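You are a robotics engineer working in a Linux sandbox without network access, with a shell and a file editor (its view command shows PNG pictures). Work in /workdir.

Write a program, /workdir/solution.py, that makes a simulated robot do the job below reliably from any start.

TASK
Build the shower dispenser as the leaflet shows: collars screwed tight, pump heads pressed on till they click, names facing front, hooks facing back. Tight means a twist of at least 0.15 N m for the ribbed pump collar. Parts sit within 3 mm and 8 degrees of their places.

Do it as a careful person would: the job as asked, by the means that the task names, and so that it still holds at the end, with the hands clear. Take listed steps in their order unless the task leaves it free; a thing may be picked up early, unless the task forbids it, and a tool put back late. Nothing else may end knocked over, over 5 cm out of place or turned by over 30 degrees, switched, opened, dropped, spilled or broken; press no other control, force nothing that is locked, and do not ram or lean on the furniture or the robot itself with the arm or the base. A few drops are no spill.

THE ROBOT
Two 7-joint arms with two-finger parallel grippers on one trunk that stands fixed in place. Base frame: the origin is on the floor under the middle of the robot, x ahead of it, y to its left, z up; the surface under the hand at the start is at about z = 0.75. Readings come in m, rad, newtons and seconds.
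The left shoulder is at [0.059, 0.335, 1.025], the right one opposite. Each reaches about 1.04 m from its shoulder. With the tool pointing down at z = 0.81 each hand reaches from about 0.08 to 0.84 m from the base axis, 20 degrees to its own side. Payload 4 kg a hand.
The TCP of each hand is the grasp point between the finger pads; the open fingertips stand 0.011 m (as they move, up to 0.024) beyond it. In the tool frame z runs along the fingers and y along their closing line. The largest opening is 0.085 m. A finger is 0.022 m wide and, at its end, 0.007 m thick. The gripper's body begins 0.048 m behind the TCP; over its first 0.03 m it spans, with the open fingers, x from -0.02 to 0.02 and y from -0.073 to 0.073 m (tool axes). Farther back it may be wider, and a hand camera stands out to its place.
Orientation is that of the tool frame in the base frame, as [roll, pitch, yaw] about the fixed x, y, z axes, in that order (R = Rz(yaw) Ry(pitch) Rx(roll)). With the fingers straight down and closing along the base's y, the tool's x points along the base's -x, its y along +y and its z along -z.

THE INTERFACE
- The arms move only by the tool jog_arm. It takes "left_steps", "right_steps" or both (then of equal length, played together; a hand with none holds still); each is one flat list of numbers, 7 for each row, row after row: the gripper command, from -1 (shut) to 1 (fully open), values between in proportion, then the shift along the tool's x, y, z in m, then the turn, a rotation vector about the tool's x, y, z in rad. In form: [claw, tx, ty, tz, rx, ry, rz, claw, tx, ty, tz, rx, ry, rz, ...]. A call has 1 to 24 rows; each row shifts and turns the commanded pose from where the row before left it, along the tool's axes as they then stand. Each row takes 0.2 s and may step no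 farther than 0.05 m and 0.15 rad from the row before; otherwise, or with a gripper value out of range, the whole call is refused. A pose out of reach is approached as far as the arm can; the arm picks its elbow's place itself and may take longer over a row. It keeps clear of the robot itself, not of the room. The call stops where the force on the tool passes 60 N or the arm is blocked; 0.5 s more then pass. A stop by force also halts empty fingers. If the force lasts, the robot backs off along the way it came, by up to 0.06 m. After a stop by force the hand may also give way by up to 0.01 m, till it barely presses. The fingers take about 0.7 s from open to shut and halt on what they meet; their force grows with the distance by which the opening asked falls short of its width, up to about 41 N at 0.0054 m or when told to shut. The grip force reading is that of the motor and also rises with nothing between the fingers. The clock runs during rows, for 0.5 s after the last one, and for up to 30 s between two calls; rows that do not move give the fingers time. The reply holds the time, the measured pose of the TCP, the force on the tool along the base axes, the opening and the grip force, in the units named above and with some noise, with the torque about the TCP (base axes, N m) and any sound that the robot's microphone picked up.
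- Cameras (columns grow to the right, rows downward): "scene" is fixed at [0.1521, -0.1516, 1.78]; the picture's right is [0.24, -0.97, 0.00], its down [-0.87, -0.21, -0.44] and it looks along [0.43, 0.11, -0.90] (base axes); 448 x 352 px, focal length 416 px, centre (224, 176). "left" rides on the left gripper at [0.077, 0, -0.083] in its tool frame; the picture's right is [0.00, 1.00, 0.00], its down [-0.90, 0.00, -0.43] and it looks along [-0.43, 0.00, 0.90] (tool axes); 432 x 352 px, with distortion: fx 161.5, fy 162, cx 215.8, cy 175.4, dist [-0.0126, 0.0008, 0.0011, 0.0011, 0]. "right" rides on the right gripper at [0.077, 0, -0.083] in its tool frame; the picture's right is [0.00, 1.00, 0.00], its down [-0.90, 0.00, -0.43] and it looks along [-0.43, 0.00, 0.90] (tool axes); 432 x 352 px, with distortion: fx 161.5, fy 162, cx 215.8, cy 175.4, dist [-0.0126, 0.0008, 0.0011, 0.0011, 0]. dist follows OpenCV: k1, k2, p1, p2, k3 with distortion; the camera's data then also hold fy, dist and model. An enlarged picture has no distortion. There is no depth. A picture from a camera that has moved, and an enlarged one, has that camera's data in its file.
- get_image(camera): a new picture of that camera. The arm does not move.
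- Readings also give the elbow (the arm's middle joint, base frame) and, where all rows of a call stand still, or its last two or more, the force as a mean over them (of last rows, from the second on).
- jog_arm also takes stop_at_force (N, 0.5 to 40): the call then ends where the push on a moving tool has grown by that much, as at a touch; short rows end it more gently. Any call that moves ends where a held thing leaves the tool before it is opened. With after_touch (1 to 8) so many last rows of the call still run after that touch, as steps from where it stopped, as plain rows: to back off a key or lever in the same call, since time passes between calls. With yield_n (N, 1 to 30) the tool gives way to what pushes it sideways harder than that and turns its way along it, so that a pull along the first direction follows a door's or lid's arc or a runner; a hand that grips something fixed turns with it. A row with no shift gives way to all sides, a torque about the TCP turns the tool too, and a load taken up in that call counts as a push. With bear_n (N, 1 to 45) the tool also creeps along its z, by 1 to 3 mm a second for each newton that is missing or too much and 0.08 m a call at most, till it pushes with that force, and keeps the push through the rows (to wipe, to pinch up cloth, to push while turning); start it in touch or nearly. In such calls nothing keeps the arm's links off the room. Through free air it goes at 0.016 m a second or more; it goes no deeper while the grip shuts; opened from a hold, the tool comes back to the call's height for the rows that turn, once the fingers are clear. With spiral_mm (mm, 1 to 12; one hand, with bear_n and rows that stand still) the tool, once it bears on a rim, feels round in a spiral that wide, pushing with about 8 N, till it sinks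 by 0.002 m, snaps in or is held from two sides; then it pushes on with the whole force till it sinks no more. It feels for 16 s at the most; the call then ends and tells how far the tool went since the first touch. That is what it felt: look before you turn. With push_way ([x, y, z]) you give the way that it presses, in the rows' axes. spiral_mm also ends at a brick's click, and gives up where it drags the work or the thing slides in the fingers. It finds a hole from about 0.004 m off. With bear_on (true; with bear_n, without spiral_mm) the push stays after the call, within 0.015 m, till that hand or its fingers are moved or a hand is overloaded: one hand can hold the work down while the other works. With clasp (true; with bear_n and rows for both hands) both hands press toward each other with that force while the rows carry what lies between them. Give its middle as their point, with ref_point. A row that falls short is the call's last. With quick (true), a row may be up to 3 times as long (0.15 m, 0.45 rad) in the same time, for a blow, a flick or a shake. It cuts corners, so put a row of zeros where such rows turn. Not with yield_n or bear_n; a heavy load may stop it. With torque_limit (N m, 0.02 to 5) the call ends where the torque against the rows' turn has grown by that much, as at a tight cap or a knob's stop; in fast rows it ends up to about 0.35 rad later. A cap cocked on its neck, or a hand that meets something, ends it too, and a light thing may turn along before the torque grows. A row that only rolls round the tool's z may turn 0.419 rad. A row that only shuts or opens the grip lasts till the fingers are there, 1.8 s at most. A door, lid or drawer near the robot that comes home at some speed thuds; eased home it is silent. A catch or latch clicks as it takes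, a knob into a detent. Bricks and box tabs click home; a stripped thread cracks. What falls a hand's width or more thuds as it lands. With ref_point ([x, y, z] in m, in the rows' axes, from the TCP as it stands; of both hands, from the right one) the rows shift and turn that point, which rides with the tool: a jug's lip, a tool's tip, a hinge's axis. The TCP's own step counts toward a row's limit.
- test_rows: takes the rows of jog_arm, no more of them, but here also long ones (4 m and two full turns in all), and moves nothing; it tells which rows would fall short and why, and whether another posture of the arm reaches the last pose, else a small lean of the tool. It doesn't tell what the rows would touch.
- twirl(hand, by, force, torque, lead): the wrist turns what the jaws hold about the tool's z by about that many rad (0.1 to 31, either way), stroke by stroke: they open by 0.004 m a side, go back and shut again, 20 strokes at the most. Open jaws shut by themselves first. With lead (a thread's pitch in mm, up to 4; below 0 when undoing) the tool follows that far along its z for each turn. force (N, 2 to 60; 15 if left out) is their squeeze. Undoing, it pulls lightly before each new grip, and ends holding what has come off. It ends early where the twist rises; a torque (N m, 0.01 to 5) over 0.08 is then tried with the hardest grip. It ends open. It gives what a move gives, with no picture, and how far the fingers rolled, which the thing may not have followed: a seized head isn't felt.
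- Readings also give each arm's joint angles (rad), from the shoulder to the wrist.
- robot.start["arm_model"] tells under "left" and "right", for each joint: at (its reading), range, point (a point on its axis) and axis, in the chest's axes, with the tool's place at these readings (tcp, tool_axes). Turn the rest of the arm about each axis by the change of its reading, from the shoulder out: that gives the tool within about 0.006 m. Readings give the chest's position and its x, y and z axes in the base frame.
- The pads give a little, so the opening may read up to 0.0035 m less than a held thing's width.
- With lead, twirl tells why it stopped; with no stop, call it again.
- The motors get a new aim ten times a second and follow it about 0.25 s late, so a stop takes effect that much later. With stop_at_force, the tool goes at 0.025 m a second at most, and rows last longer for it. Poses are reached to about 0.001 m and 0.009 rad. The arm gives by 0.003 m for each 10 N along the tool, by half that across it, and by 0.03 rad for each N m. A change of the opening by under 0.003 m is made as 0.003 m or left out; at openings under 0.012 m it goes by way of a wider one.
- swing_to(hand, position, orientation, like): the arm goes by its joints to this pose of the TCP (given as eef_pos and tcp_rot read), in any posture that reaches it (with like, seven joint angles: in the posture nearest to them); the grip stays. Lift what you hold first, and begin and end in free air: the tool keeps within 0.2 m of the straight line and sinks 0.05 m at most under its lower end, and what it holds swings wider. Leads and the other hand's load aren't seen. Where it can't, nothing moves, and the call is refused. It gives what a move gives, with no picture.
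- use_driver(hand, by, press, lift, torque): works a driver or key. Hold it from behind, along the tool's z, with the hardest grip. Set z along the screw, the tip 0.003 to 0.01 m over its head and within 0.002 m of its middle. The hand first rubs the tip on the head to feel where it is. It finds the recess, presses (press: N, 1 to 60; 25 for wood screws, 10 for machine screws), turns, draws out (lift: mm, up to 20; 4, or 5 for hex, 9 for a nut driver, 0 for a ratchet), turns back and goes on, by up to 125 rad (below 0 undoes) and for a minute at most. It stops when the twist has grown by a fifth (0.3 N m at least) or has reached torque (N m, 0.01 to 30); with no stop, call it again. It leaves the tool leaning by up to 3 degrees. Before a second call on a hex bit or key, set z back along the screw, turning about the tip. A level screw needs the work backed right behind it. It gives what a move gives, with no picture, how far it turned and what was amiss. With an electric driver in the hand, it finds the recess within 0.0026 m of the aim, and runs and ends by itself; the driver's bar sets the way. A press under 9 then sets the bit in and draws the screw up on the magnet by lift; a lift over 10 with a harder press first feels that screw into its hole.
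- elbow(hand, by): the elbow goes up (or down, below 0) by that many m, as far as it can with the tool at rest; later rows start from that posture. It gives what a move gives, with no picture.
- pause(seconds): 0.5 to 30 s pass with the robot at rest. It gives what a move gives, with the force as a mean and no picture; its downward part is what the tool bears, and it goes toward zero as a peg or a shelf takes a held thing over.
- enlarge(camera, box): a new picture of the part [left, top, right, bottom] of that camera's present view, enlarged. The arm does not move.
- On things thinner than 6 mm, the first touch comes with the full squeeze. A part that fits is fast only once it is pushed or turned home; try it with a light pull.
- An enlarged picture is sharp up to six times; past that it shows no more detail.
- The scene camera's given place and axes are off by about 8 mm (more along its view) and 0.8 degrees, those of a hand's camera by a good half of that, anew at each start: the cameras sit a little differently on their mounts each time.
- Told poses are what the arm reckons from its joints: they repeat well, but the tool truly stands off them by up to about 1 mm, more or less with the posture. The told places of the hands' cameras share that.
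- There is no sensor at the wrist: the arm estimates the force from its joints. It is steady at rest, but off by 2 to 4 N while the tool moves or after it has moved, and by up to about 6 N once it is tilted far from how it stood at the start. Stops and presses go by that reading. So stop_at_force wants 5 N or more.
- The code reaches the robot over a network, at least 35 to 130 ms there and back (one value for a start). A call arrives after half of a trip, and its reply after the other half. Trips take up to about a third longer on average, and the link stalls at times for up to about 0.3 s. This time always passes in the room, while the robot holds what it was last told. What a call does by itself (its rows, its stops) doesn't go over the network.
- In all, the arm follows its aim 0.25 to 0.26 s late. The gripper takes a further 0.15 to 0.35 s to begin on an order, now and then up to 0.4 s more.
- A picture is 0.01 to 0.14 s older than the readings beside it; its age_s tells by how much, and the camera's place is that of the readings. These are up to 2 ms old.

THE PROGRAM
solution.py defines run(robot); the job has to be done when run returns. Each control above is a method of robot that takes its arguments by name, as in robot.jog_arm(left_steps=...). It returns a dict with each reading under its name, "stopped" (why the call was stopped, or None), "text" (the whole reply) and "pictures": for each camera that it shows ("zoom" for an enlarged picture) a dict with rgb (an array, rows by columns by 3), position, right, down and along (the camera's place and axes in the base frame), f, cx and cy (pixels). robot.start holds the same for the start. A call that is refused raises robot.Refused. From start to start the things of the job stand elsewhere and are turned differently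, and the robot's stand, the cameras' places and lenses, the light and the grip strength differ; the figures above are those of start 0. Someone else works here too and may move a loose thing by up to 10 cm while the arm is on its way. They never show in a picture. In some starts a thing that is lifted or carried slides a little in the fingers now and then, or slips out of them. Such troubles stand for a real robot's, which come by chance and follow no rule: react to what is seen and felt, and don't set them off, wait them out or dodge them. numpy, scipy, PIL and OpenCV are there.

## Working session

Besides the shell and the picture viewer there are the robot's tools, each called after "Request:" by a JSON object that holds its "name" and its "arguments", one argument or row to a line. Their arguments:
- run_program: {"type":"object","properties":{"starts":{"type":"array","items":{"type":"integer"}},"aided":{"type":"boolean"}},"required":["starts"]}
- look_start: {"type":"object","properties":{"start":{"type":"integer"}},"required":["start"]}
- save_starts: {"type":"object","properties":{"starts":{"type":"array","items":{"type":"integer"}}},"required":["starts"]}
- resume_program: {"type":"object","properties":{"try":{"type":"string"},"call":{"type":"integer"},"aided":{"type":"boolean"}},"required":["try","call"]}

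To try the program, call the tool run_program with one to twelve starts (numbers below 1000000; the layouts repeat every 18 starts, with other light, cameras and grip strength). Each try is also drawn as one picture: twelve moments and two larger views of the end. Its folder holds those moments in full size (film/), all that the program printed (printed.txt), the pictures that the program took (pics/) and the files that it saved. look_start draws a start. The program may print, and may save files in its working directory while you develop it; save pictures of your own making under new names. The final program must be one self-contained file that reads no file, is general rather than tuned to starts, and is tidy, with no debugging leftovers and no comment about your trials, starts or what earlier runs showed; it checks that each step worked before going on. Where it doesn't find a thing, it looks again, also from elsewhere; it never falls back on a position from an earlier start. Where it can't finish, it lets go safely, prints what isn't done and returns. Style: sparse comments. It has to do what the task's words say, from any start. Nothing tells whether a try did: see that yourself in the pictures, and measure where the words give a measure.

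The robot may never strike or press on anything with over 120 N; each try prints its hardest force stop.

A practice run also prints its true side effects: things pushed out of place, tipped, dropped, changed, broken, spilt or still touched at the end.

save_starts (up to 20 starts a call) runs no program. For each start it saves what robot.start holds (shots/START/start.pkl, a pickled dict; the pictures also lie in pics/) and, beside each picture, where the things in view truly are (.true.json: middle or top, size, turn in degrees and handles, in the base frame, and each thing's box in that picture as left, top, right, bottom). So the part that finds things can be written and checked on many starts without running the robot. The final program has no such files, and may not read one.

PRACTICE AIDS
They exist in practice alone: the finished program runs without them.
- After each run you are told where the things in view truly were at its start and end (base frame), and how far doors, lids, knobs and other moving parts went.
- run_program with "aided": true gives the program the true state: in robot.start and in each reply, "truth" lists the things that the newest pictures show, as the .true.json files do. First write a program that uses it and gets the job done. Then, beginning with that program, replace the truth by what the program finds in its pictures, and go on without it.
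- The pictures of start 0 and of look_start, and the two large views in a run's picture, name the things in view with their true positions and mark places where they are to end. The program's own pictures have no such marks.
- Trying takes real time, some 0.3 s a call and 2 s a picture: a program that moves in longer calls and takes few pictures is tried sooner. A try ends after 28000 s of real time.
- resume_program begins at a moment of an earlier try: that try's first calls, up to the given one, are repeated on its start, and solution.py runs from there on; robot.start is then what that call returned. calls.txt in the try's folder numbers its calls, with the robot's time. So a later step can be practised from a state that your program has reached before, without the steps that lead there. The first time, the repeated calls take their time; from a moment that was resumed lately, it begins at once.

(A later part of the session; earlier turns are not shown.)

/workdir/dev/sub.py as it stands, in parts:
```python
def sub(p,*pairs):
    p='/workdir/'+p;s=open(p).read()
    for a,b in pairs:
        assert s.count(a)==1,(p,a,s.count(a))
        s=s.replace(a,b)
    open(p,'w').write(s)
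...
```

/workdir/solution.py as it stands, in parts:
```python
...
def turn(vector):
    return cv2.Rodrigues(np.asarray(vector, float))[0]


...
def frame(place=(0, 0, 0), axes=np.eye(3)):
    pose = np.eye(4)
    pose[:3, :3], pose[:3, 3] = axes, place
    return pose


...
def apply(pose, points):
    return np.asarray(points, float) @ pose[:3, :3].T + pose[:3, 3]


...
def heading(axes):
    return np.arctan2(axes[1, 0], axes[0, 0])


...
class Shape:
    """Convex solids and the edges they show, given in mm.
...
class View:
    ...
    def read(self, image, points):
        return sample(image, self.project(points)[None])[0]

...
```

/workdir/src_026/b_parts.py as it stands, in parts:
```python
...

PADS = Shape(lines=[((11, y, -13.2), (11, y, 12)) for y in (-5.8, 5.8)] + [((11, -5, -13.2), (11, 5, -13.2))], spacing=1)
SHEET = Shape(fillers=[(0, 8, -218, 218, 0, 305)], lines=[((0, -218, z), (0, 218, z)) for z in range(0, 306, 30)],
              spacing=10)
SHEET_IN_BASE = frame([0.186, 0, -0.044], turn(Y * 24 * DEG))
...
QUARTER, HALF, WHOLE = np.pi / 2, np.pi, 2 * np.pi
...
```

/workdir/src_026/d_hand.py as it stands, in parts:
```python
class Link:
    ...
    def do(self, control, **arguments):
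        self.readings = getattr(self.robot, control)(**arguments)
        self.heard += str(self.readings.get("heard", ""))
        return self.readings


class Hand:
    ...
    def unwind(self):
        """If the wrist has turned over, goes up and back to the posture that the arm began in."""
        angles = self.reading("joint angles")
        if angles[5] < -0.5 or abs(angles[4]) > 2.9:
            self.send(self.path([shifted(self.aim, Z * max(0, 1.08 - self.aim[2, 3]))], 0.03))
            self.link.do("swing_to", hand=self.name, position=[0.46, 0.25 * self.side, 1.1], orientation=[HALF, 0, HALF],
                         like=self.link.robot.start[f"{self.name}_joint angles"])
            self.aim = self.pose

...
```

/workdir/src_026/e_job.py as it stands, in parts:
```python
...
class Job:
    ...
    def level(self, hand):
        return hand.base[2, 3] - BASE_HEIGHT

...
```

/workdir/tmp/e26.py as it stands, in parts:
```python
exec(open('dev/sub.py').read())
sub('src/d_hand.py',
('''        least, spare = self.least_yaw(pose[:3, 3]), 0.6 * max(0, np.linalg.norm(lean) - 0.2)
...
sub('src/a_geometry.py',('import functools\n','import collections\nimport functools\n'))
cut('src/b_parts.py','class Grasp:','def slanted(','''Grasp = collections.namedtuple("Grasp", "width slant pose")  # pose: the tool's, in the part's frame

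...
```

```bash
cd /workdir && sed -n 1,400p src/e_job.py
```

```text
THREAD = 2.55 * WHOLE  # how far a collar turns before it meets its seat
STEPS = ([(kind, column) for kind in (PLATES, BOTTLES, SEALS) for column in (-1, 0, 1)]
         + [(kind, column) for kind in (PUMPS, COLLARS, HEADS) for column in (1, 0, -1)] + [(HOOKS, 1), (HOOKS, -1)])


def corners(centre, half):
    return np.asarray(centre) + np.array(list(itertools.product((-1, 1), repeat=3))) * half


def spun(pose, angle):
    return pose @ frame(axes=turn(Z * angle))


def alike(pose, other):
    off = inverse(pose) @ other
    return np.linalg.norm(off[:3, 3]) < 0.015 and np.linalg.norm(turn_vector(off[:3, :3])) < 35 * DEG


def gap_between(shape, pose, other, at):
    relative = inverse(pose) @ at
    return min(shape.gap(apply(relative, other.cloud)).min(), other.gap(apply(inverse(relative), shape.cloud)).min())


class Job:
    def __init__(self, robot):
        self.link = Link(robot)
        self.left, self.right = Hand(self.link, "left"), Hand(self.link, "right")
        self.steps, self.order, self.site = list(STEPS), None, None
        self.parts = []
        self.vacant = []  # (kind, pose) for each emptied holder
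        self.misses = []  # parts that weren't where they had been seen
        self.blocked = []  # poses that a hand couldn't get to

    def hand_for(self, kind):
        return self.left if kind in (PLATES, BOTTLES, SEALS) else self.right

    def colour_for(self, kind, column):
        return self.order[1 - column] if kind in (PLATES, BOTTLES) else None

    def loose(self, kind, colour):
        return [p for p in self.parts if p.kind is kind and p.colour == colour and not p.seated]

    def bottles_near(self, part):
        return [p for p in self.parts if p.kind is BOTTLES and p is not part and not p.seated
                and np.linalg.norm(p.middle - part.middle) < 0.15]

    def fitted(self, kind, column):
        return next((p for p in self.parts if p.seated and p.kind is kind and p.column == column), None)

    # Getting about

    def level(self, hand):
        return hand.base[2, 3] - BASE_HEIGHT

    def obstacles(self, hand, *but):
        holders = [(kind.stored.holder, shifted(pose, -kind.stored.height * Z)) for kind, pose in self.vacant]
        return ([(p.kind.shape, p.pose) for p in self.parts if p not in but] + holders
                + [(BASE, hand.base), (SHEET, self.site @ SHEET_IN_BASE)])

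    def clearance(self, hand, shape, pose, *but):
        """The room round a shape, up to 30 mm."""
        cloud = apply(pose, shape.cloud)
        near = [(other, at) for other, at in self.obstacles(hand, *but)
                if cdist(cloud, apply(at, other.middle[None])).min() < other.radius + 0.04]
        return min([0.03] + [gap_between(shape, pose, *thing) for thing in near])

    def skyline(self, hand):
        """A function that tells how high things stand within 25 mm of given points."""
        def cells(points):
            return tuple(np.clip((points[:, :2] + (0, 1)) / (5 * MM), 0, 399).astype(int).T)

        things = np.vstack([apply(at, shape.cloud) for shape, at in self.obstacles(hand)])
        heights = np.full((400, 400), self.level(hand) + (0 if hand.part else 0.134))
        np.maximum.at(heights, cells(things), things[:, 2])
        heights = cv2.dilate(heights, cv2.getStructuringElement(cv2.MORPH_ELLIPSE, (11, 11)))
        return lambda points: heights[cells(points)]

    def travel(self, hand, target):
        """Across, over whatever stands near the way. A load goes low, beside things and away from the table's edge."""
        hand.unwind()
        start, middle, level, skyline = hand.aim, hand.base[0, 3], self.level(hand), self.skyline(hand)
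        load = apply(hand.hold, hand.part.kind.shape.cloud) if hand.part else np.zeros((1, 3))
        points, step = np.vstack([gripper(hand.opening).cloud, load]), 0.025 if hand.part else 0.04
        turning = np.linalg.norm(turn_vector(start[:3, :3].T @ target[:3, :3])) > 0.6
        lanes = [np.minimum((start[0, 3], target[0, 3]), middle + 0.14 if turning else np.inf)]
        if hand.part:
            lanes += [(middle + x, middle + x) for x in np.arange(-0.1, 0.13, 0.02)]
        routes = []
        for first, second in lanes:
            bends = [frame([x, pose[1, 3], start[2, 3]], pose[:3, :3])
                     for x, pose in ((first, start), (second, target), (target[0, 3], target))]
            poses = [start] + hand.path(bends, step)
            needs = [(skyline(apply(pose, points)) - points @ pose[2, :3]).max() + 0.018 for pose in poses]
            heights = np.maximum.accumulate(needs + [-1])[1:].clip(min(start[2, 3], target[2, 3]))
            poses = [shifted(pose, (height - pose[2, 3]) * Z) for pose, height in zip(poses, heights)]
            loads = [apply(pose, load) for pose in poses]
            risk = sum(1 + (at[:, 2].min() - level) / 0.04 + 2 * (skyline(at).max() > level + 5 * MM)
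                       + 3 * (at[:, 0].mean() - (at[:, 2].max() - level) < middle - 0.17) for at in loads)
            routes.append((risk, poses))
        poses = min(routes, key=lambda route: route[0])[1]
        hand.go(*(hand.within_reach(pose, 8 * MM) for pose in (*poses, target)), step=1.2 * step)

    def park(self, hand):
        self.travel(hand, hand.easy(self.site[:3, 3] + [-0.06, hand.side * 0.33, 0.22]))

    # Finding the base, the order and the parts

    def find_base(self, hand):
        """Gives both hands a rough pose of the base."""
        level = 0.76
        for attempt in range(4):
            view = hand.look(corners([0.56, hand.pose[1, 3] - hand.side * 0.2, level], [0.15, 0.32, 0]))
            guesses = candidates(BASE, Rest(34), level, [view], (0.36, -0.4), (0.76, 0.4), grid=5 * MM,
                                 yaws=np.arange(-30, 31, 3) * DEG, tile=0.2)
            quality, pose = best_of([(0, None)] + [base_near(guess, view) for _, guess in guesses[:6]])
            if quality > 0.7:
                self.site = self.left.base = self.right.base = frame(pose[:3, 3], turn(Z * heading(pose)))
                return
            hand.go(downward([0.5 + 0.05 * attempt, hand.side * (0.2 - 0.05 * attempt), 1.05]))
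        raise Trouble("the base isn't found")

    def calibrate(self, hand):
        """Finds the base and the camera's mount together, from round the base and a touch on its top."""
        views, seen, yaw, hand.mount[:] = [], [], heading(hand.base), 0
        for place, twist in (((0.02, 0, 0.12), HALF), ((0.02, 0, 0.12), QUARTER), ((0.02, 0, 0.12), 0),
                             ((0.07, -0.06, 0.07), 0), ((0.07, 0.06, 0.07), 0)):
            target = downward(apply(hand.base, place), yaw + hand.side * twist)
            hand.go(hand.within_reach(target, 0.015)) if twist < HALF else self.travel(hand, target)
            view = hand.look(apply(hand.base, BASE.cloud), 15 * MM)
            quality, pose = base_near(hand.base, view)
            if quality < 0.7:
                raise Lost("the base isn't where it was")
            views.append(view)
            seen.append(apply(inverse(view.camera) @ pose, BASE.cloud[::10]))

        def misfit(x):
            wanted = apply(frame(x[6:9], turn(Z * x[9])), BASE.cloud[::10])
            gaps = [apply(v.told @ frame(x[:3], turn(x[3:6])), p) - wanted for v, p in zip(views, seen)]
            return np.r_[np.ravel(gaps) / MM, x[:3] / (4 * MM), x[3:6] / 0.01]

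        x = least_squares(misfit, np.r_[hand.mount, hand.base[:3, 3], yaw], x_scale=MM).x
        hand.mount[:], hand.base = x[:6], frame(x[6:9], turn(Z * x[9]))
        hand.grip(0)
        hand.go(*(downward(apply(hand.base, [-0.012, 0.11 * hand.side, z]), yaw) for z in (0.075, 0.055)))
        if not hand.feel(-0.055 * Z, 5):
            raise Lost("the base isn't felt")
        rise = hand.pose[2, 3] - finger_reach(0) + 0.2 * MM - hand.base[2, 3]
        hand.go(shifted(hand.aim, 0.06 * Z))
        hand.mount[:3] += rise * views[0].told[2, :3]
        hand.base = fit(BASE, shifted(hand.base, rise * Z), views, [2 * MM, 2 * MM, 0, 0, 0, 0.01], reach=2 * MM,
                        mount_spread=[2 * MM] * 3 + [0.01] * 3)
        if support(BASE, hand.base, views) < 0.7:
            raise Lost("the pictures of the base don't agree")
        hand.sight_pads()

    def take_bearings(self, hand):
        for _ in range(3):
            try:
                self.calibrate(hand)
            except Lost as lost:
                print(f"Looking again, as {lost}.")
                hand.aim = hand.pose
                hand.grip(0.085)
                self.park(hand)
                self.find_base(hand)
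                continue
            self.site = hand.base
            for other in (self.left, self.right):
                if not other.mount.any() or np.linalg.norm((other.base - hand.base)[:3, 3]) > 5 * MM:
                    other.base = hand.base
            return
        raise Trouble(f"the {hand.name} camera can't be calibrated")

    def base_in_view(self, hand, span):
        """The quality and the pose of the base in a new picture, sought within the span of where it was."""
        def others(pose):
            return [(hand.part.kind.shape, hand.load)] + [(p.kind.shape, pose @ p.in_base)
                                                          for p in self.parts if p.seated]

        def judged(pose):
            pose = fit(BASE, pose, [view], [2 * MM, 2 * MM, 0, 0, 0, 0.02], others=others(pose))
            return support(BASE, pose, [view], others=others(pose)), pose

        view = hand.look(apply(hand.base, BASE.cloud), span - 15 * MM)
        best = judged(hand.base)
        if best[0] < 0.5:
            shifts, poses = square_grid(span, 2 * MM), [spun(hand.base, a * DEG) for a in range(-20, 21)]
            scores = match(BASE, poses, shifts, [view], 1.5 * MM, others=others(hand.base), points_used=150)
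            i, k = np.unravel_index(scores.argmax(), scores.shape)
            moved = judged(shifted(poses[i], shifts[k]))
            if moved[0] > best[0] + 0.07:
                return moved
        return best

    def check_base(self, hand):
        """The base stands loose, so it is looked at before each part goes on. True if it is about where it was."""
        quality, pose = self.base_in_view(hand, 0.03)
        near = quality > 0.38
        if not near:
            hand.go(hand.within_reach(shifted(hand.aim, 0.07 * Z), 8 * MM))
            quality, pose = self.base_in_view(hand, 0.12)
            if quality < 0.38:
                raise Lost("the base isn't seen")
        move = pose @ inverse(hand.base)
        near &= np.linalg.norm(apply(pose, BASE.cloud) - apply(hand.base, BASE.cloud), axis=1).max() < 10 * MM
        self.left.base, self.right.base = move @ self.left.base, move @ self.right.base
        for part in self.parts:
            if part.seated:
                part.pose = hand.base @ part.in_base
        return near

    def read_leaflet(self, hand):
        """The colours from left to right, by the largest drawing that shows the three side by side."""
        for aside, height in ((-0.06, 0.15), (0.04, 0.18), (-0.14, 0.2)):
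            lean = turn(Z * heading(hand.base)) @ turn(-0.5 * Y) @ DOWN
            self.travel(hand, frame(apply(hand.base, [0.06, aside, height]), lean))
            view = hand.look(apply(hand.base, corners([0.21, 0, 0], [0.03, 0.22, 0.04])))
            blobs = []
            for colour in COLOURS:
                mask = np.uint8(view.tint(colour, 0.65 * COLOURS[colour][2]))
                _, _, stats, centres = cv2.connectedComponentsWithStats(mask)
                blobs.append([(colour, c, max(s[2:4])) for s, c in zip(stats[1:], centres[1:]) if s[4] > 30])
            rows = []
            for three in itertools.product(*blobs):
                names, centres, sizes = zip(*sorted(three, key=lambda blob: -blob[1][0]))
                size, (first, second) = np.mean(sizes), np.diff(centres, axis=0)
                if (np.ptp(sizes) < 0.3 * size and np.linalg.norm(first - second) < 0.3 * size
                        and size < -first[0] < 2 * size and abs(first[1]) < 0.5 * size):
                    rows.append((size, names))
            if rows:
                return max(rows)[1]
        raise Trouble("the leaflet can't be read")

    def side_of(self, hand, inner):
        """The corners of the hand's stretch of the table, from `inner` beside the base's middle outward."""
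        ends = self.site[:2, 3] + [[-0.19, hand.side * inner], [0.27, hand.side * 0.57]]
        return ends.min(0), ends.max(0)

    def overview(self, hand, low, high, height):
        """Pictures from above that show each place between two corners from several sides."""
        views, level, (inner, outer) = [], self.level(hand), self.side_of(hand, -0.1)
        count = np.maximum(2, np.round((high - low) / 0.15)).astype(int)
        for i, k in itertools.product(*map(range, count)):
            x, y = low + (high - low) * (np.array([i, count[1] - 1 - k if i % 2 else k]) + 0.5) / count
            place = np.clip([x + 0.03, y], inner, outer - [0.11, 0])
            self.travel(hand, hand.easy(np.r_[place, level + height]))
            if hand.claw < 1:
                hand.grip(0.085)
            views.append(hand.look(corners([x, y, level], [0.13, 0.16, 0]), 0))
        return views

    def needed(self, kind, colour):
        return sum(k is kind and self.colour_for(k, column) == colour for k, column in self.steps)

    def times_missed(self, part):
        return sum(p.kind is part.kind and np.linalg.norm(p.middle - part.middle) < 0.01 for p in self.misses)

    def doubt(self, hand, part):
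        """The straight edges of the base, the mat and the table can pass for a part."""
        foot = apply(inverse(hand.base), part.pose[None, :3, 3])
        if part.rest.holder:
            unlikely = BASE.gap(foot)[0] < 0.01 or not -0.125 < foot[0, 0] < 0.16
        else:
            unlikely = part.kind is HOOKS and abs(part.pose[1, 2]) > 0.95 and not -0.14 < foot[0, 0] < 0.16
        return 0.2 * unlikely + 0.1 * self.times_missed(part)

    def survey(self, hand, low, high, height=0.2, lost=None):
        """Checks the hand's loose parts between two corners and seeks the missing. A `lost` kind may lie anyhow."""
        views, level = self.overview(hand, low, high, height), self.level(hand)
        kinds = [k for k in (BOTTLES, PLATES, SEALS, PUMPS, HOOKS, COLLARS, HEADS) if self.hand_for(k) is hand]
        for part in [p for p in self.parts if p.kind in kinds and not p.seated]:
            if (abs(part.middle[:2] - (low + high) / 2) < (high - low) / 2 - 0.02).all():
                again = refined(part.kind, part.rest, level, part.pose, views, part.colour,
                                others=self.obstacles(hand, part))
                part.pose, part.quality = again.pose, again.quality
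                if part.quality < (0.48 if part.kind is lost else 0.33):
                    self.parts.remove(part)
        for kind, colour in itertools.product(kinds, (*self.order, None)):
            count = self.needed(kind, colour) - len(self.loose(kind, colour))
            if count > 0:
                found = spot(kind, level, views, low, high, colour, self.obstacles(hand), kind is lost)
                for part in found:
                    part.quality -= self.doubt(hand, part)
                self.parts += [p for p in sorted(found, key=lambda p: -p.quality)[:count] if p.quality > 0.35]

    def search(self, hand, kind, colour, place, height):
        """Looks round the place, and then over the hand's whole side, till no part of that sort is missing."""
        for low, high in ((place[:2] - 0.14, place[:2] + 0.14), self.side_of(hand, -0.16)):
            self.survey(hand, low, high, height, kind)
            if sum(p.quality > 0.48 for p in self.loose(kind, colour)) >= self.needed(kind, colour):
                return

    # Picking up and setting down

    def grasp_for(self, hand, part, pose, slant, *but):
        """The room round the best grasp of about that slant on the part in that pose, and the grasp."""
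        kind, options = part.kind, []
        grasps = [grasp for grasp in kind.grasps if abs(grasp.slant - slant) <= 10]
        if slant == PINCH and kind is not BOTTLES and not part.rest.holder:
            grasps = pinches(kind.shape, pose, self.level(hand))
        wish = QUARTER if kind is BOTTLES else max(0, hand.least_yaw(pose[:3, 3]) + 0.2)
        for grasp in grasps:
            tool, shape = pose @ grasp.pose, gripper(grasp.width + 12 * MM, 50)
            if (hand.suits(tool) and lowest(shape, tool) > lowest(kind.shape, pose) - 0.5 * MM
                    and not any(alike(tool, other) for other in self.blocked)):
                room = self.clearance(hand, shape, tool, part, *but)
                awkward = abs(hand.side * hand.attitude(tool)[1] - wish) - 3 * tool[2, 0]
                options.append((min(room, 6 * MM) - awkward * MM, room, grasp))
        return best_of(options)[1:] if options else (-1, None)

    def miss(self, part, why):
        self.parts.remove(part)
        self.misses.append(part)
        raise Lost(f"the {part} {why}")

    def look_closely(self, hand, part, must_see=True):
        level, shifts = self.level(hand), square_grid(9 * MM, MM)
        floor, bottles = level + part.rest.hidden, [(BOTTLE, p.pose) for p in self.bottles_near(part)]
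        view = hand.look(part.cloud[part.cloud[:, 2] > floor], 12 * MM)
        scores = match(part.kind.shape, [part.pose], shifts, [view], 0.6 * MM, floor, bottles, 150)
        tries = [refined(part.kind, part.rest, level, shifted(part.pose, shift), [view], part.colour, others=bottles)
                 for shift in (*(3 * MM * way for way in (0 * X, X, -X, Y, -Y)), shifts[scores.argmax()])]
        best = max(tries, key=lambda again: again.quality)
        if best.quality > 0.5 - 0.06 * self.times_missed(part):
            part.pose, part.quality = best.pose, best.quality
        elif must_see:
            self.miss(part, "isn't where it was")

    def look_from_above(self, hand, part):
        self.travel(hand, hand.easy(part.middle + 0.12 * Z))
        self.look_closely(hand, part)

    def look_in_hand(self, hand, also=()):
        """Finds how the held part sits in the fingers now. Returns the picture."""
        hand.check_grip()
        cloud = apply(hand.load, hand.part.kind.shape.cloud)
        view = hand.look(np.vstack([cloud, cloud - 6 * MM * Z, np.reshape(also, (-1, 3))]))
        if hand.opening > 0.7 * hand.width:
            hand.hold, hand.part.quality = held_pose(hand.part.kind, hand.hold, view)
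        return view

    def pick(self, hand, part, slant=0):
        if slant:
            self.look_from_above(hand, part)
        kind, grasp = part.kind, self.grasp_for(hand, part, part.pose, slant)[1]
        if not grasp:
            self.miss(part, "can't be got at")
        tool, hand.width = part.pose @ grasp.pose, grasp.width
        back = (tool[2, 3] - part.cloud[:, 2].max() - 0.04) / tool[2, 2] * -tool[:3, 2]
        hand.grip(grasp.width + 12 * MM)
        self.travel(hand, shifted(tool, back))
        self.look_closely(hand, part, must_see=not slant)
        tool = part.pose @ grasp.pose
        hand.go(shifted(tool, back - 8 * MM * unit(back)))
        if not hand.feel((tool - hand.aim)[:3, 3], step=5 * MM):
            hand.trim(np.zeros(3), tool[:3, 3], (1, 1, 0.6))
        blocked = np.linalg.norm((hand.pose - tool)[:3, 3]) > (8 if kind is BOTTLES else 3) * MM
        if blocked or not hand.take(soft=slant == PINCH or kind is SEALS and not part.rest.holder):
            self.blocked += [tool] * int(blocked and self.times_missed(part) > 0)
            hand.go(shifted(hand.aim, back))
            self.miss(part, "isn't gripped")
        self.parts.remove(part)
        hand.part, hand.hold = part, inverse(hand.pose) @ part.pose
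        hand.hold[1, 3] -= apply(hand.hold, grasp.pose[:3, 3])[1]
        way = Z
        if part.rest.holder:
            way = part.pose[:3, 2]
            foot = apply(part.pose, Z * part.rest.hidden / 2)[:2]
            self.vacant.append((kind, frame([*foot, self.level(hand) + part.rest.height], turn(Z * heading(part.pose)))))
        lift = 0.04 if kind is PLATES and part.rest.holder else max(0.012, part.rest.hidden + 0.008)
        hand.go(shifted(hand.aim, lift * way), step=8 * MM)
        view = self.look_in_hand(hand)
        if not slant and angle_between(hand.hold[:3, 2], grasp.pose[2, :3]) > 10 * DEG:
            raise Lost(f"the {part} is askew in the fingers")
        if kind is PLATES:
            side, letters = lettering(hand.load, view)
            if (side > 0) == (letters is not None):
                hand.hold = spun(hand.hold, HALF)

    def places_for(self, hand, rest, away_from):
        """Poses in which the held part could be left to rest that way."""
        kind = hand.part.kind
        twists = np.arange(0, WHOLE, kind.period or 15 * DEG)
        if rest.holder:
            holders = [pose for owner, pose in self.vacant if owner is kind]
            if kind in (PLATES, HOOKS):
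                holders, twists = [*holders, self.seat_for(hand, *self.steps[0])], (0, HALF)
            return [spun(pose, twist) for pose in holders for twist in twists]
        attitude = min((rest.axes @ turn(Z * twist) for twist in twists),
                       key=lambda axes: (axes @ hand.hold[:3, :3].T)[2, 2])
        turns = [turn(Z * yaw) @ attitude for yaw in np.arange(0, WHOLE, 30 * DEG)]
        poses = []
        for x, y in itertools.product(np.arange(-0.11, 0.13, 0.045), np.arange(0.36, -0.01, -0.045)):
            place = self.site[:3, 3] * [1, 1, 0] + [x, hand.side * y, self.level(hand) + rest.height]
            in_the_way = away_from and (y < 0.2 or np.linalg.norm((place - away_from.middle)[:2]) < 0.12)
            if not in_the_way and self.clearance(hand, SEAL, frame(place)) > 0.02:
                poses += [frame(place - axes @ kind.shape.middle * [1, 1, 0], axes) for axes in turns]
        return poses
```

```bash
cd /workdir && sed -n 400,770p src/e_job.py
```

```text
        return poses

    def free_place(self, hand, away_from):
        """A pose and a rest for the held part from which it can be taken again, as near upright as the hold allows."""
        part, kind, shape = hand.part, hand.part.kind, gripper(hand.width + 12 * MM)
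        for rest, slant in ((kind.standing or kind.stored, 0), *((rest, slant) for slant in (40, 90) for rest in kind.lying),
                            (kind.upturned, 140)):
            options = []
            for pose in self.places_for(hand, rest, away_from) if rest else ():
                tool = pose @ inverse(hand.hold)
                fall = self.level(hand) - lowest(shape, tool)
                if fall < 0.012 and hand.suits(tool):
                    room = self.clearance(hand, shape, shifted(tool, max(0, fall) * Z))
                    if not rest.holder:
                        room = min(room, self.clearance(hand, kind.shape, pose) - 5 * MM)
                    far = np.linalg.norm((pose - hand.load)[:2, 3])
                    options.append((room + 0.02 * tool[0, 2] - max(0, fall) - 0.03 * far, room, pose))
            for _, room, pose in sorted(options, key=lambda option: -option[0]):
                if room > 2 * MM and self.grasp_for(hand, part, pose, slant)[0] > 3 * MM:
                    return pose, rest
        raise Trouble(f"there is no room to put the {part} down")

    def put_down(self, hand, away_from=None):
        part, (pose, rest) = hand.part, self.free_place(hand, away_from)
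        depth = part.kind.entry if rest.holder else 0
        self.travel(hand, shifted(pose @ inverse(hand.hold), (depth + 0.022) * Z))
        self.look_in_hand(hand)
        tool = pose @ inverse(hand.hold)
        hand.go(shifted(tool, (max(depth, self.level(hand) - lowest(gripper(hand.opening), tool)) + 6 * MM) * Z))
        if rest.holder:
            self.lower_in(hand, pose)
            self.vacant = [(kind, at) for kind, at in self.vacant if not np.allclose(at[:3, 3], pose[:3, 3])]
            pose = pose @ frame(axes=rest.axes)
        else:
            hand.feel(-0.02 * Z, 5, 1.5 * MM)
        part.pose, part.rest = shifted(pose, (hand.load - pose)[:3, 3] * [1, 1, 0]), rest
        self.parts.append(part)
        hand.let_go()
        hand.go(hand.aim @ frame(-0.07 * Z), step=0.015)

    def find_top(self, hand, plate):
        """The letters lie in a plate's upper half. One that lies on them has most likely fallen forward."""
        self.look_from_above(hand, plate)
        letters = lettering(plate.pose, hand.look(plate.cloud))[1]
        upside_down = plate.pose[0, 2] > 0 if letters is None else letters < PLATE.middle[2]
        if upside_down:
            plate.pose = plate.pose @ frame(2 * PLATE.middle, turn(X * HALF))

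    def drag(self, hand, part):
        """Draws a part that lies too close to something into the open, under the shut fingertips."""
        def room(way):
            gaps = [self.clearance(hand, part.kind.shape, shifted(part.pose, share * way), part) for share in (0.3, 1)]
            return sum(gaps) - 0.1 * abs(part.middle[0] + way[0] - hand.base[0, 3] - 0.02)

        way = max((0.04 * turn(Z * a * DEG)[:, 0] for a in range(0, 360, 20)), key=room)
        heights, shape, options = part.cloud[:, 2], gripper(0), []
        top = np.r_[part.cloud[heights > heights.max() - 2 * MM, :2].mean(0), heights.max()]
        for lean, yaw in itertools.product((0, 0.3, 0.6), np.arange(0, WHOLE, 30 * DEG)):
            axes = turn(lean * np.cross(Z, unit(way))) @ turn(Z * yaw) @ DOWN
            points = shape.cloud @ axes.T
            tool = frame(top - points[points[:, 2] < points[:, 2].min() + MM].mean(0), axes)
            if hand.suits(tool):
                gap = min(self.clearance(hand, shape, shifted(tool, share * way), part) for share in (0, 1))
                options.append((min(gap, 6 * MM) - MM * (lean + 0.2 * abs(hand.attitude(tool)[1])), gap, tool))
        _, gap, tool = best_of(options) if options else (0, 0, None)
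        if gap > 0:
            hand.grip(0)
            self.travel(hand, shifted(tool, 0.015 * Z))
            if hand.feel(-0.025 * Z, 5):
                hand.send(hand.path([shifted(hand.aim, way)], 3 * MM), bear_n=6)
            hand.aim = hand.pose
            hand.go(shifted(hand.aim, 0.05 * Z))

    def moves_for(self, hand, part):
        """Parts to move, each with a slant to take it at, so that this one can be taken from its top."""
        for slant in SLANTS:
            room = self.grasp_for(hand, part, part.pose, slant)[0]
            yield room, part, slant
            for bottle in self.bottles_near(part):
                if self.grasp_for(hand, part, part.pose, slant, bottle)[0] > room + MM:
                    yield from ((self.grasp_for(hand, bottle, bottle.pose, s)[0], bottle, s) for s in SLANTS)

    def make_ready(self, hand, part):
        """Stands the part up, or makes room round it, till it can be taken from its top."""
        if part.kind is PLATES and abs(part.pose[2, 2]) < 0.5:
            self.find_top(hand, part)
        for _ in range(5):
            passes = zip((2 * MM, -2 * MM), itertools.tee(self.moves_for(hand, part)))
            move = next((move for least, moves in passes for room, *move in moves if room > least), None)
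            if move == [part, 0]:
                return
            if not move:
                break
            self.pick(hand, *move)
            self.put_down(hand, None if move[0] is part else part)
        if not part.rest.holder:
            self.drag(hand, part)
        self.miss(part, "can't be got at")

    # Fitting

    def seat_for(self, hand, kind, column):
        seat = hand.base @ frame(kind.seat + Y * column * (113 if kind is HOOKS else PITCH) * MM)
        if kind in GOES_ON:
            below = self.fitted(GOES_ON[kind][0], column)
            seat[:2, 3] = apply(below.pose, Z * below.kind.top)[:2]
        return seat

    def tool_over(self, hand, seat, height):
        """The tool's pose that holds its part so high over the point of entry, turned as suits the wrist."""
        kind = hand.part.kind
        wish = hand.side * QUARTER if kind is BOTTLES else 0
        poses = [spun(seat, twist) @ inverse(hand.hold) for twist in np.arange(0, WHOLE, kind.period or DEG)]
        return shifted(min(poses, key=lambda pose: abs(hand.attitude(pose)[1] - wish)), (kind.entry + height) * Z)

    def aim_at(self, hand, column):
        """Carries the held part over its seat and looks at it and at what it goes on. Returns the seat."""
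        kind = hand.part.kind
        aside = 14 * MM * hand.side * Y * (kind is HEADS)  # else the spout hides the pump's stem
        for _ in range(2):
            self.travel(hand, shifted(self.tool_over(hand, self.seat_for(hand, kind, column), 0.028), aside))
            if self.check_base(hand):
                break
        if kind not in GOES_ON:
            self.look_in_hand(hand)
            return self.seat_for(hand, kind, column)
        below = self.fitted(GOES_ON[kind][0], column)
        shape, floor = below.kind.shape, below.pose[2, 3] + GOES_ON[kind][1]
        view = self.look_in_hand(hand, below.cloud[below.cloud[:, 2] > floor])
        load, shifts = [(kind.shape, hand.load)], square_grid(4 * MM, 0.5 * MM)
        scores = match(shape, [below.pose], shifts, [view], 0.3 * MM, floor, load, 150)
        least = 0.3
        for shift, reach in ((0 * X, 2 * MM), (shifts[scores.argmax()], MM)):
            pose = fit(shape, shifted(hand.base @ below.in_base, shift), [view], [MM, MM, 0, 0, 0, 0], reach=reach,
                       floor=floor, others=load)
            quality = support(shape, pose, [view], floor, load)
            if quality > least:
                least, below.pose = quality + 0.04, pose
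        below.in_base = inverse(hand.base) @ below.pose
        return self.seat_for(hand, kind, column)

    def height_over(self, hand, seat):
        return hand.load[2, 3] - seat[2, 3]

    def lower_in(self, hand, seat):
        """Lowers the held part till it is past every rim, trying round about where it meets one."""
        kind, rings = hand.part.kind, [(0, 1), (0.8, 6), (1.6, 10), (2.4, 14)]
        offsets = [r * MM * turn(Z * WHOLE * (k + i / 2) / n)[:, 0] for i, (r, n) in enumerate(rings) for k in range(n)]
        for count, offset in enumerate(offsets):
            hand.trim(hand.hold[:3, 3], seat[:3, 3] + offset)
            hand.bump(-Z * (self.height_over(hand, seat) + 4 * MM))
            if self.height_over(hand, seat) < kind.inside:
                return
            hand.check_grip()
            if count % 6 == 0:
                self.look_in_hand(hand)
                if self.height_over(hand, seat) < kind.inside:
                    return
            hand.send([shifted(hand.aim, Z * max(2.5 * MM, kind.entry - self.height_over(hand, seat)))] * 3)
        raise Lost(f"the {hand.part} doesn't go in")

    def twist(self, hand, step, rows, torque):
        """Turns the held collar, bearing on it so that the base stays put. True if the torque stopped it."""
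        hand.aim = hand.pose
        stopped = hand.send([spun(hand.aim, step * k) for k in range(rows)], bear_n=15, torque_limit=torque)
        hand.aim = hand.pose
        return stopped

    def tighten(self, hand):
        """Turns on in small steps while the twist grows. Returns its reading, which holds about 0.15 N m of friction."""
        torques = [0]
        for count in range(11):
            self.twist(hand, 0.025, 4, 0.8)
            torques.append(hand.reading("ft_torque")[2])
            if np.mean(torques[-2:]) > 0.52 or count >= 3 and max(torques[-2:]) < 0.22:
                break
        return np.mean(torques[-2:])

    def regrip(self, hand):
        """Turns the open hand back. It rises first, since bearing down leaves the arm's aim too low."""
        place = hand.pose
        hand.grip(hand.width + 10 * MM)
        hand.go(shifted(place, 0.015 * Z))
        hand.go(downward(place[:3, 3] + 0.015 * Z), downward(place[:3, 3]), step=5 * MM)
        if not hand.take():
            raise Trouble("the collar isn't gripped")

    def screw(self, hand, seat):
        turned = 0
        for _ in range(30):
            start = hand.reading("joint angles")[6]
            if start < -1.6:
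                self.regrip(hand)
                continue
            stopped = self.twist(hand, 0.18, min(24, int((start + 2.1) / 0.18) + 1), 0.26)
            torque = self.tighten(hand) if stopped else 0
            turned += start - hand.reading("joint angles")[6]
            tight = torque > (0.36 if turned > THREAD else 0.52)
            if tight and (turned > 9 or self.height_over(hand, seat) < 3 * MM):
                return
            if tight:  # it is cocked on its thread
                self.twist(hand, -0.18, 2 + int((2.5 - hand.reading("joint angles")[6]) / 0.18), 1.0)
                turned = 0
        raise Trouble("the collar doesn't get tight")

    def is_home(self, kind, height):
        return height < 2.2 * MM and (kind is not HEADS or "snap" in self.link.heard)

    def press(self, hand, part):
        """Feels the part's top with the shut fingertips and presses it home. Returns how far it stays proud."""
        kind = part.kind
        home = frame(apply(part.pose, Z * kind.top) + finger_reach(0) * Z, turn(Z * hand.attitude(hand.aim)[1]) @ DOWN)

        def gauge(above):
            hand.go(shifted(home, above * Z))
            hand.feel((home - hand.aim)[:3, 3] - 5 * MM * Z, step=3 * MM)
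            return hand.pose[2, 3] - home[2, 3]

        hand.grip(0)
        proud = gauge(kind.entry + 0.012)
        for force in {PUMPS: (40, 50), HEADS: (40, 50)}.get(kind, (15,)):
            if not -2 * MM < proud < kind.inside + 2 * MM:
                break
            if kind is PUMPS:  # the fingertips would slip off its stem
                hand.grip(hand.width + 12 * MM)
                hand.feel(-0.028 * Z)
                hand.grip(0)
            hand.push(max(0, proud), force)
            if kind is PUMPS:
                hand.let_go()
                hand.go(shifted(home, (max(0, proud) + 8 * MM) * Z))
                hand.grip(0)
            proud = gauge(max(0, proud) + 5 * MM)
            if self.is_home(kind, proud):
                break
        hand.go(shifted(home, (max(0, proud) + 0.02) * Z))
        return proud

    def inspect(self, hand, part):
        """Whether the part is seen in its seat."""
        kind, seat = part.kind, part.pose
        floor = seat[2, 3] + kind.hidden
        view = hand.look(part.cloud[part.cloud[:, 2] > floor])
        spread = [MM, MM, 0.2 * MM, 0.005, 0.02 if kind is HOOKS else 0.002, 0.03 if kind.period else 0]
        leans = [seat @ frame(axes=turn(Y * a * DEG)) for a in ((0, 1.5, 3) if kind is HOOKS else (0,))]
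        poses = [fit(kind.shape, pose, [view], spread, floor=floor, pivot=seat[:3, 3]) for pose in leans]
        part.quality, pose = best_of((support(kind.shape, pose, [view], floor), pose) for pose in poses)
        if part.quality < 0.45 or np.linalg.norm(pose[:3, 3] - seat[:3, 3]) > 2.5 * MM:
            return False
        part.pose, part.in_base = pose, inverse(hand.base) @ pose
        return True

    def leave_perched(self, hand, part, height):
        part.pose, part.in_base = shifted(part.pose, height * Z), None
        part.rest = Rest((part.pose[2, 3] - self.level(hand)) / MM, period=part.kind.period, play=5)

    def find_perched(self, hand, part):
        """Looks for a part that has fallen onto its seat, where it may hang askew."""
        found = perched(part.kind, part.pose, hand.look(np.vstack([part.cloud, part.cloud + 0.025 * Z])))
        part.pose, part.rest, part.quality, part.in_base = found.pose, found.rest, found.quality, None
        if part.quality < 0.45:
            self.miss(part, "has fallen off its seat")

    def put(self, hand, column):
        """Fits the held part and checks it. False if it is left loose over its seat, to be taken again."""
        part, kind = hand.part, hand.part.kind
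        seat, fell, self.link.heard = self.seat_for(hand, kind, column), False, ""
        try:
            seat = self.aim_at(hand, column)
            hand.go(self.tool_over(hand, seat, 6 * MM), step=0.012)
            self.lower_in(hand, seat)
        except Slipped:
            fell = True
            if np.linalg.norm((hand.load - seat)[:2, 3]) > 0.02:
                raise
        hand.part, part.pose, part.column, part.in_base = None, seat, column, inverse(hand.base) @ seat
        self.parts.append(part)
        if kind is COLLARS and not fell:
            self.screw(hand, seat)
        for force in () if fell else {PUMPS: (30, 40), HEADS: (30,), SEALS: (), COLLARS: ()}.get(kind, (14,)):
            if self.height_over(hand, seat) > 2 * MM:
                hand.push(0 if kind is HEADS else self.height_over(hand, seat), force)
        home = not fell and self.is_home(kind, self.height_over(hand, seat))
        hand.let_go()
        hand.go(shifted(hand.aim, Z * max(0, part.cloud[:, 2].max() + 0.045 - hand.aim[2, 3])), step=0.015)
        if fell and kind in (COLLARS, HEADS):
            self.find_perched(hand, part)
            return False
        if kind is COLLARS or home and kind is not SEALS and self.inspect(hand, part):
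            return True
        proud = self.press(hand, part)
        if proud < -2 * MM:
            self.miss(part, "isn't in its seat")
        if proud > 2.5 * MM and kind is PUMPS:
            raise Trouble("a pump is stuck above its seat")
        if proud > 2.5 * MM:
            self.leave_perched(hand, part, proud)
            return False
        self.inspect(hand, part)
        return True

    def free_hand(self, hand):
        hand.aim = hand.pose
        if hand.part:
            self.put_down(hand)
        elif hand.claw < 1:
            hand.let_go()

    def mount_part(self, hand, kind, column):
        colour, mishap = self.colour_for(kind, column), None
        for attempt in range(9):
            try:
                if mishap is not None:
                    self.free_hand(hand)
                    self.search(hand, kind, colour, mishap, 0.19 + 0.015 * (attempt % 4))
                    mishap = None
                if not self.loose(kind, colour):
                    raise Lost(f"no {kind.name} is found")
                part = min(self.loose(kind, colour), key=lambda p: abs(p.middle[1] - hand.base[1, 3]))
                self.make_ready(hand, part)
                self.pick(hand, part)
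                if self.put(hand, column):
                    return
            except Lost as lost:
                if self.fitted(kind, column):
                    raise
                print(f"Looking again, as {lost}.")
                mishap = hand.pose[:3, 3]
        raise Trouble(f"a {kind.name} can't be fitted")

    def build(self):
        left, right = self.left, self.right
        self.find_base(right)
        self.park(left)
        self.take_bearings(right)
        self.order = self.read_leaflet(right)
        self.survey(right, *self.side_of(right, 0.11))
        self.park(right)
        self.take_bearings(left)
        self.survey(left, *self.side_of(left, 0.11))
        hand = left
        while self.steps:
            kind, column = self.steps[0]
            if self.hand_for(kind) is not hand:
                self.park(hand)
                hand = self.hand_for(kind)
            self.mount_part(hand, kind, column)
            del self.steps[0]
        self.park(hand)

    def give_up(self):
        """Puts down what is held and draws the hands clear."""
        for hand in (self.left, self.right) if self.site is not None else ():
            try:
                self.free_hand(hand)
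                self.park(hand)
            except (Trouble, self.link.robot.Refused) as trouble:
                print(f"The {hand.name} hand isn't clear, as {trouble}.")


def run(robot):
    job = Job(robot)
    try:
        job.build()
    except (Trouble, robot.Refused) as trouble:
        places = {1: "left", 0: "middle", -1: "right"}
        print(f"Stopped, as {trouble}. Not done:",
              ", ".join(f"the {places[column]} {kind.name}" for kind, column in job.steps) or "clearing the hands")
        job.give_up()
```

```bash
cd /workdir && cat dev/build.py && cat dev/tail.py && python3 - <<'E'
exec(open('dev/sub.py').read())
sub('src/b_parts.py',('''PADS = Shape(lines=[((11, y, -13.2), (11, y, 12)) for y in (-5.8, 5.8)] + [((11, -5, -13.2), (11, 5, -13.2))], spacing=1)
''','''PADS = Shape(lines=[((11, y, -13.2), (11, y, 12)) for y in (-5.8, 5.8)] + [((11, -5, -13.2), (11, 5, -13.2))],
             spacing=1)
'''))
sub('src/d_hand.py',('''            self.link.do("swing_to", hand=self.name, position=[0.46, 0.25 * self.side, 1.1], orientation=[HALF, 0, HALF],
                         like=self.link.robot.start[f"{self.name}_joint angles"])
''','''            self.link.do("swing_to", hand=self.name, position=[0.46, 0.25 * self.side, 1.1],
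                         orientation=[HALF, 0, HALF], like=self.link.robot.start[f"{self.name}_joint angles"])
'''))
sub('src/e_job.py',('''            foot = apply(part.pose, Z * part.rest.hidden / 2)[:2]
            self.vacant.append((kind, frame([*foot, self.level(hand) + part.rest.height], turn(Z * heading(part.pose)))))
''','''            foot = [*apply(part.pose, Z * part.rest.hidden / 2)[:2], self.level(hand) + part.rest.height]
            self.vacant.append((kind, frame(foot, turn(Z * heading(part.pose)))))
'''),('''        for rest, slant in ((kind.standing or kind.stored, 0), *((rest, slant) for slant in (40, 90) for rest in kind.lying),
                            (kind.upturned, 140)):
''','''        lying = [(rest, slant) for slant in (40, 90) for rest in kind.lying]
        for rest, slant in ((kind.standing or kind.stored, 0), *lying, (kind.upturned, 140)):
'''),('''"""Turns on in small steps while the twist grows. Returns its reading, which holds about 0.15 N m of friction."""''',
'''"""Turns on in small steps while the twist grows. Returns its reading, of which about 0.15 N m is friction."""'''))
E
awk 'length>120{print FILENAME": "FNR": "length}' src/*.py; python3 dev/build.py && wc -l solution.py && python3 -c "import solution" && (python3 -m pyflakes solution.py 2>&1 | head)
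```

```text
import glob,sys
s=''.join(open(f).read() for f in sorted(glob.glob('/workdir/src/*.py')))
if 'final' not in sys.argv: s+=open('/workdir/dev/tail.py').read()
for f in sys.argv[1:]:
    if f!='final': s+=open(f).read()
compile(s,'s','exec');open('/workdir/solution.py','w').write(s)


# ---- dev logging ----
import pickle as _pk, time as _tm
np.set_printoptions(precision=1, suppress=True, linewidth=200)
_LOG = {'views': [], 'fits': [], 'truth': [], 'calls': []}; _S = {'calls': 0, 'depth': 0, 'last': None}
_NAMES = {id(v): k for k, v in list(globals().items()) if isinstance(v, Shape)}
def _d(T):
    if T is None: return 'None'
    return '[%.1f %.1f %.1f|%.1f %.1f %.1f]' % (*(T[:3, 3] * 1000), *(Rotation.from_matrix(T[:3, :3]).as_euler('xyz') / DEG))
def _f(x):
    if isinstance(x, Part): return f'{x}{_d(x.pose)}q{x.quality:.2f}'
    if isinstance(x, Hand): return x.name[0]
    if isinstance(x, Kind): return x.name
    if isinstance(x, np.ndarray): return _d(x) if x.shape == (4, 4) else (str(x * 1000) if x.size < 7 else '..')
    if isinstance(x, (list, tuple)): return '(' + ' '.join(_f(v) for v in x[:5]) + ')'
    if isinstance(x, float): return '%.4f' % x
    if isinstance(x, (View, Rest, Shape)): return type(x).__name__[0]
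    return str(x)
_OUT = open('log.txt', 'w')
def _say(*a): _OUT.write('%d/%d ' % (_S['calls'], len(_LOG['views'])) + ' ' * _S['depth'] + ' '.join(map(str, a)) + '\n'); _OUT.flush()
_init = View.__init__
def _vinit(self, picture, mount, tool, opening):
    _init(self, picture, mount, tool, opening); self.n = len(_LOG['views'])
    _LOG['views'].append(dict(pic={k: v for k, v in picture.items() if k != 'rgb'}, mount=mount, tool=tool, opening=opening))
View.__init__ = _vinit
_sup = support
def support(shape, pose, views, floor=-np.inf, others=()):
    q = _sup(shape, pose, views, floor, others)
    _LOG['fits'].append(dict(shape=_NAMES.get(id(shape)), pose=pose, views=[v.n for v in views], floor=floor, q=q)); return q
_spot = spot
def spot(kind, *a, **k):
    t = _tm.process_time(); r = _spot(kind, *a, **k); _say('spot %.1fs' % (_tm.process_time() - t), _f(r[:5])); return r
class _Rob:
    def __init__(s, r): s.r = r; s.start = r.start; s.Refused = r.Refused
    def __getattr__(s, n):
        def call(**k):
            rep = getattr(s.r, n)(**k); _S['calls'] += 1
            if n == 'enlarge':
                _LOG['truth'].append(rep.get('truth'))
            h = k.get('hand') or ('left' if 'left_steps' in k else 'right')
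            extra = [l[:200] for l in rep['text'].split('\n') if not l.startswith(('left_', 'right_', 'chest', 'clock', 'left joints', 'right joints', 'truth', 'stops so far'))] if n != 'enlarge' else []
            if 'torque_limit' in k: extra = ['STOP' if rep['stopped'] else '', 'T%.2f yaw%.0f' % (rep[h + '_ft_torque'][2], rep[h + '_tcp_rot'][2] / DEG)] + extra[1 if rep['stopped'] else 0:]
            _LOG['calls'].append({q: rep.get(q) for q in [h + w for w in ('_eef_pos', '_tcp_rot', '_opening', '_contact_force', '_joint angles', '_grip_force')] + ['clock', 'stopped']})
            if extra or 'stop_at_force' in k and k['stop_at_force'] > 10:
                _say('>', n, k.get('stop_at_force', ''), np.array(rep[h + '_eef_pos']) * 1000, 'w%.1f' % (rep[h + '_opening'] * 1000), 'F', rep[h + '_contact_force'], ['touch' if 'changed by as much' in l else l for l in extra])
            return rep
        return call
def _wrap(cls, name, before=False):
    fn = getattr(cls, name)
    def w(self, *a, **k):
        if before: _say('*' + name, *map(_f, a), 't=%.0f' % self.link.readings.get('clock', 0))
        _S['depth'] += 1
        try: r = fn(self, *a, **k)
        except Trouble as e:
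            _say('!!', name, e, 'w%.1f' % (a[0].opening * 1000), _d(a[0].pose)); raise
        finally: _S['depth'] -= 1
        h = a[0]
        if name == 'look_in_hand': _say('LIH', h.part, 'q%.2f' % h.part.quality, _d(h.hold), 'w%.1f' % (h.opening * 1000))
        elif name == 'aim_at': _say('seat', _d(r))
        elif name == 'lower_in': _say('lower_in over %.1f' % (self.height_over(h, a[1]) * 1000), 'off', (h.load - a[1])[:2, 3] * 1000)
        elif name == 'screw': _say('screw over %.1f' % (self.height_over(h, a[1]) * 1000))
        elif name == 'check_base': _say('base', r, 'q%.2f' % _LOG['fits'][-1]['q'], _d(h.base))
        elif not before: _say(name, *map(_f, a[1:]), '->', _f(r))
        if name in ('look_in_hand', 'inspect', 'look_closely') and _LOG['truth'] and _LOG['truth'][-1]:
            _q, _p = (h.part, h.load) if name == 'look_in_hand' else (a[1], a[1].pose)
            _m = apply(_p, _q.kind.shape.middle); _t = _LOG['truth'][-1]
            _t = _t['things'] if isinstance(_t, dict) else _t
            _t = min(_t, key=lambda t: np.linalg.norm(t['centre'] - _m) + (_q.kind.name.split()[-1] != t['name'].split()[-1]))
            _say('   true-est', _t['name'], (_t['centre'] - _m) * 1000, 'yaw', _t['yaw'], 'tilt', _t['tilt'])
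        if name == 'calibrate': _say('mount', h.mount * 1000, 'base', _d(h.base))
        return r
    setattr(cls, name, w)
for _n in ('calibrate', 'read_leaflet', 'look_closely', 'look_in_hand', 'inspect', 'lower_in', 'screw', 'check_base', 'press', 'aim_at', 'free_place', 'find_top'): _wrap(Job, _n)
for _n in ('mount_part', 'pick', 'put', 'search', 'put_down', 'survey'): _wrap(Job, _n, True)
_run = run
def run(robot):
    t = _tm.time()
    try: _run(_Rob(robot))
    finally:
        _pk.dump(_LOG, open('log.pkl', 'wb')); print('real %.0f cpu %.0f' % (_tm.time() - t, _tm.process_time()))
1825 solution.py
python3.13: No module named pyflakes
```

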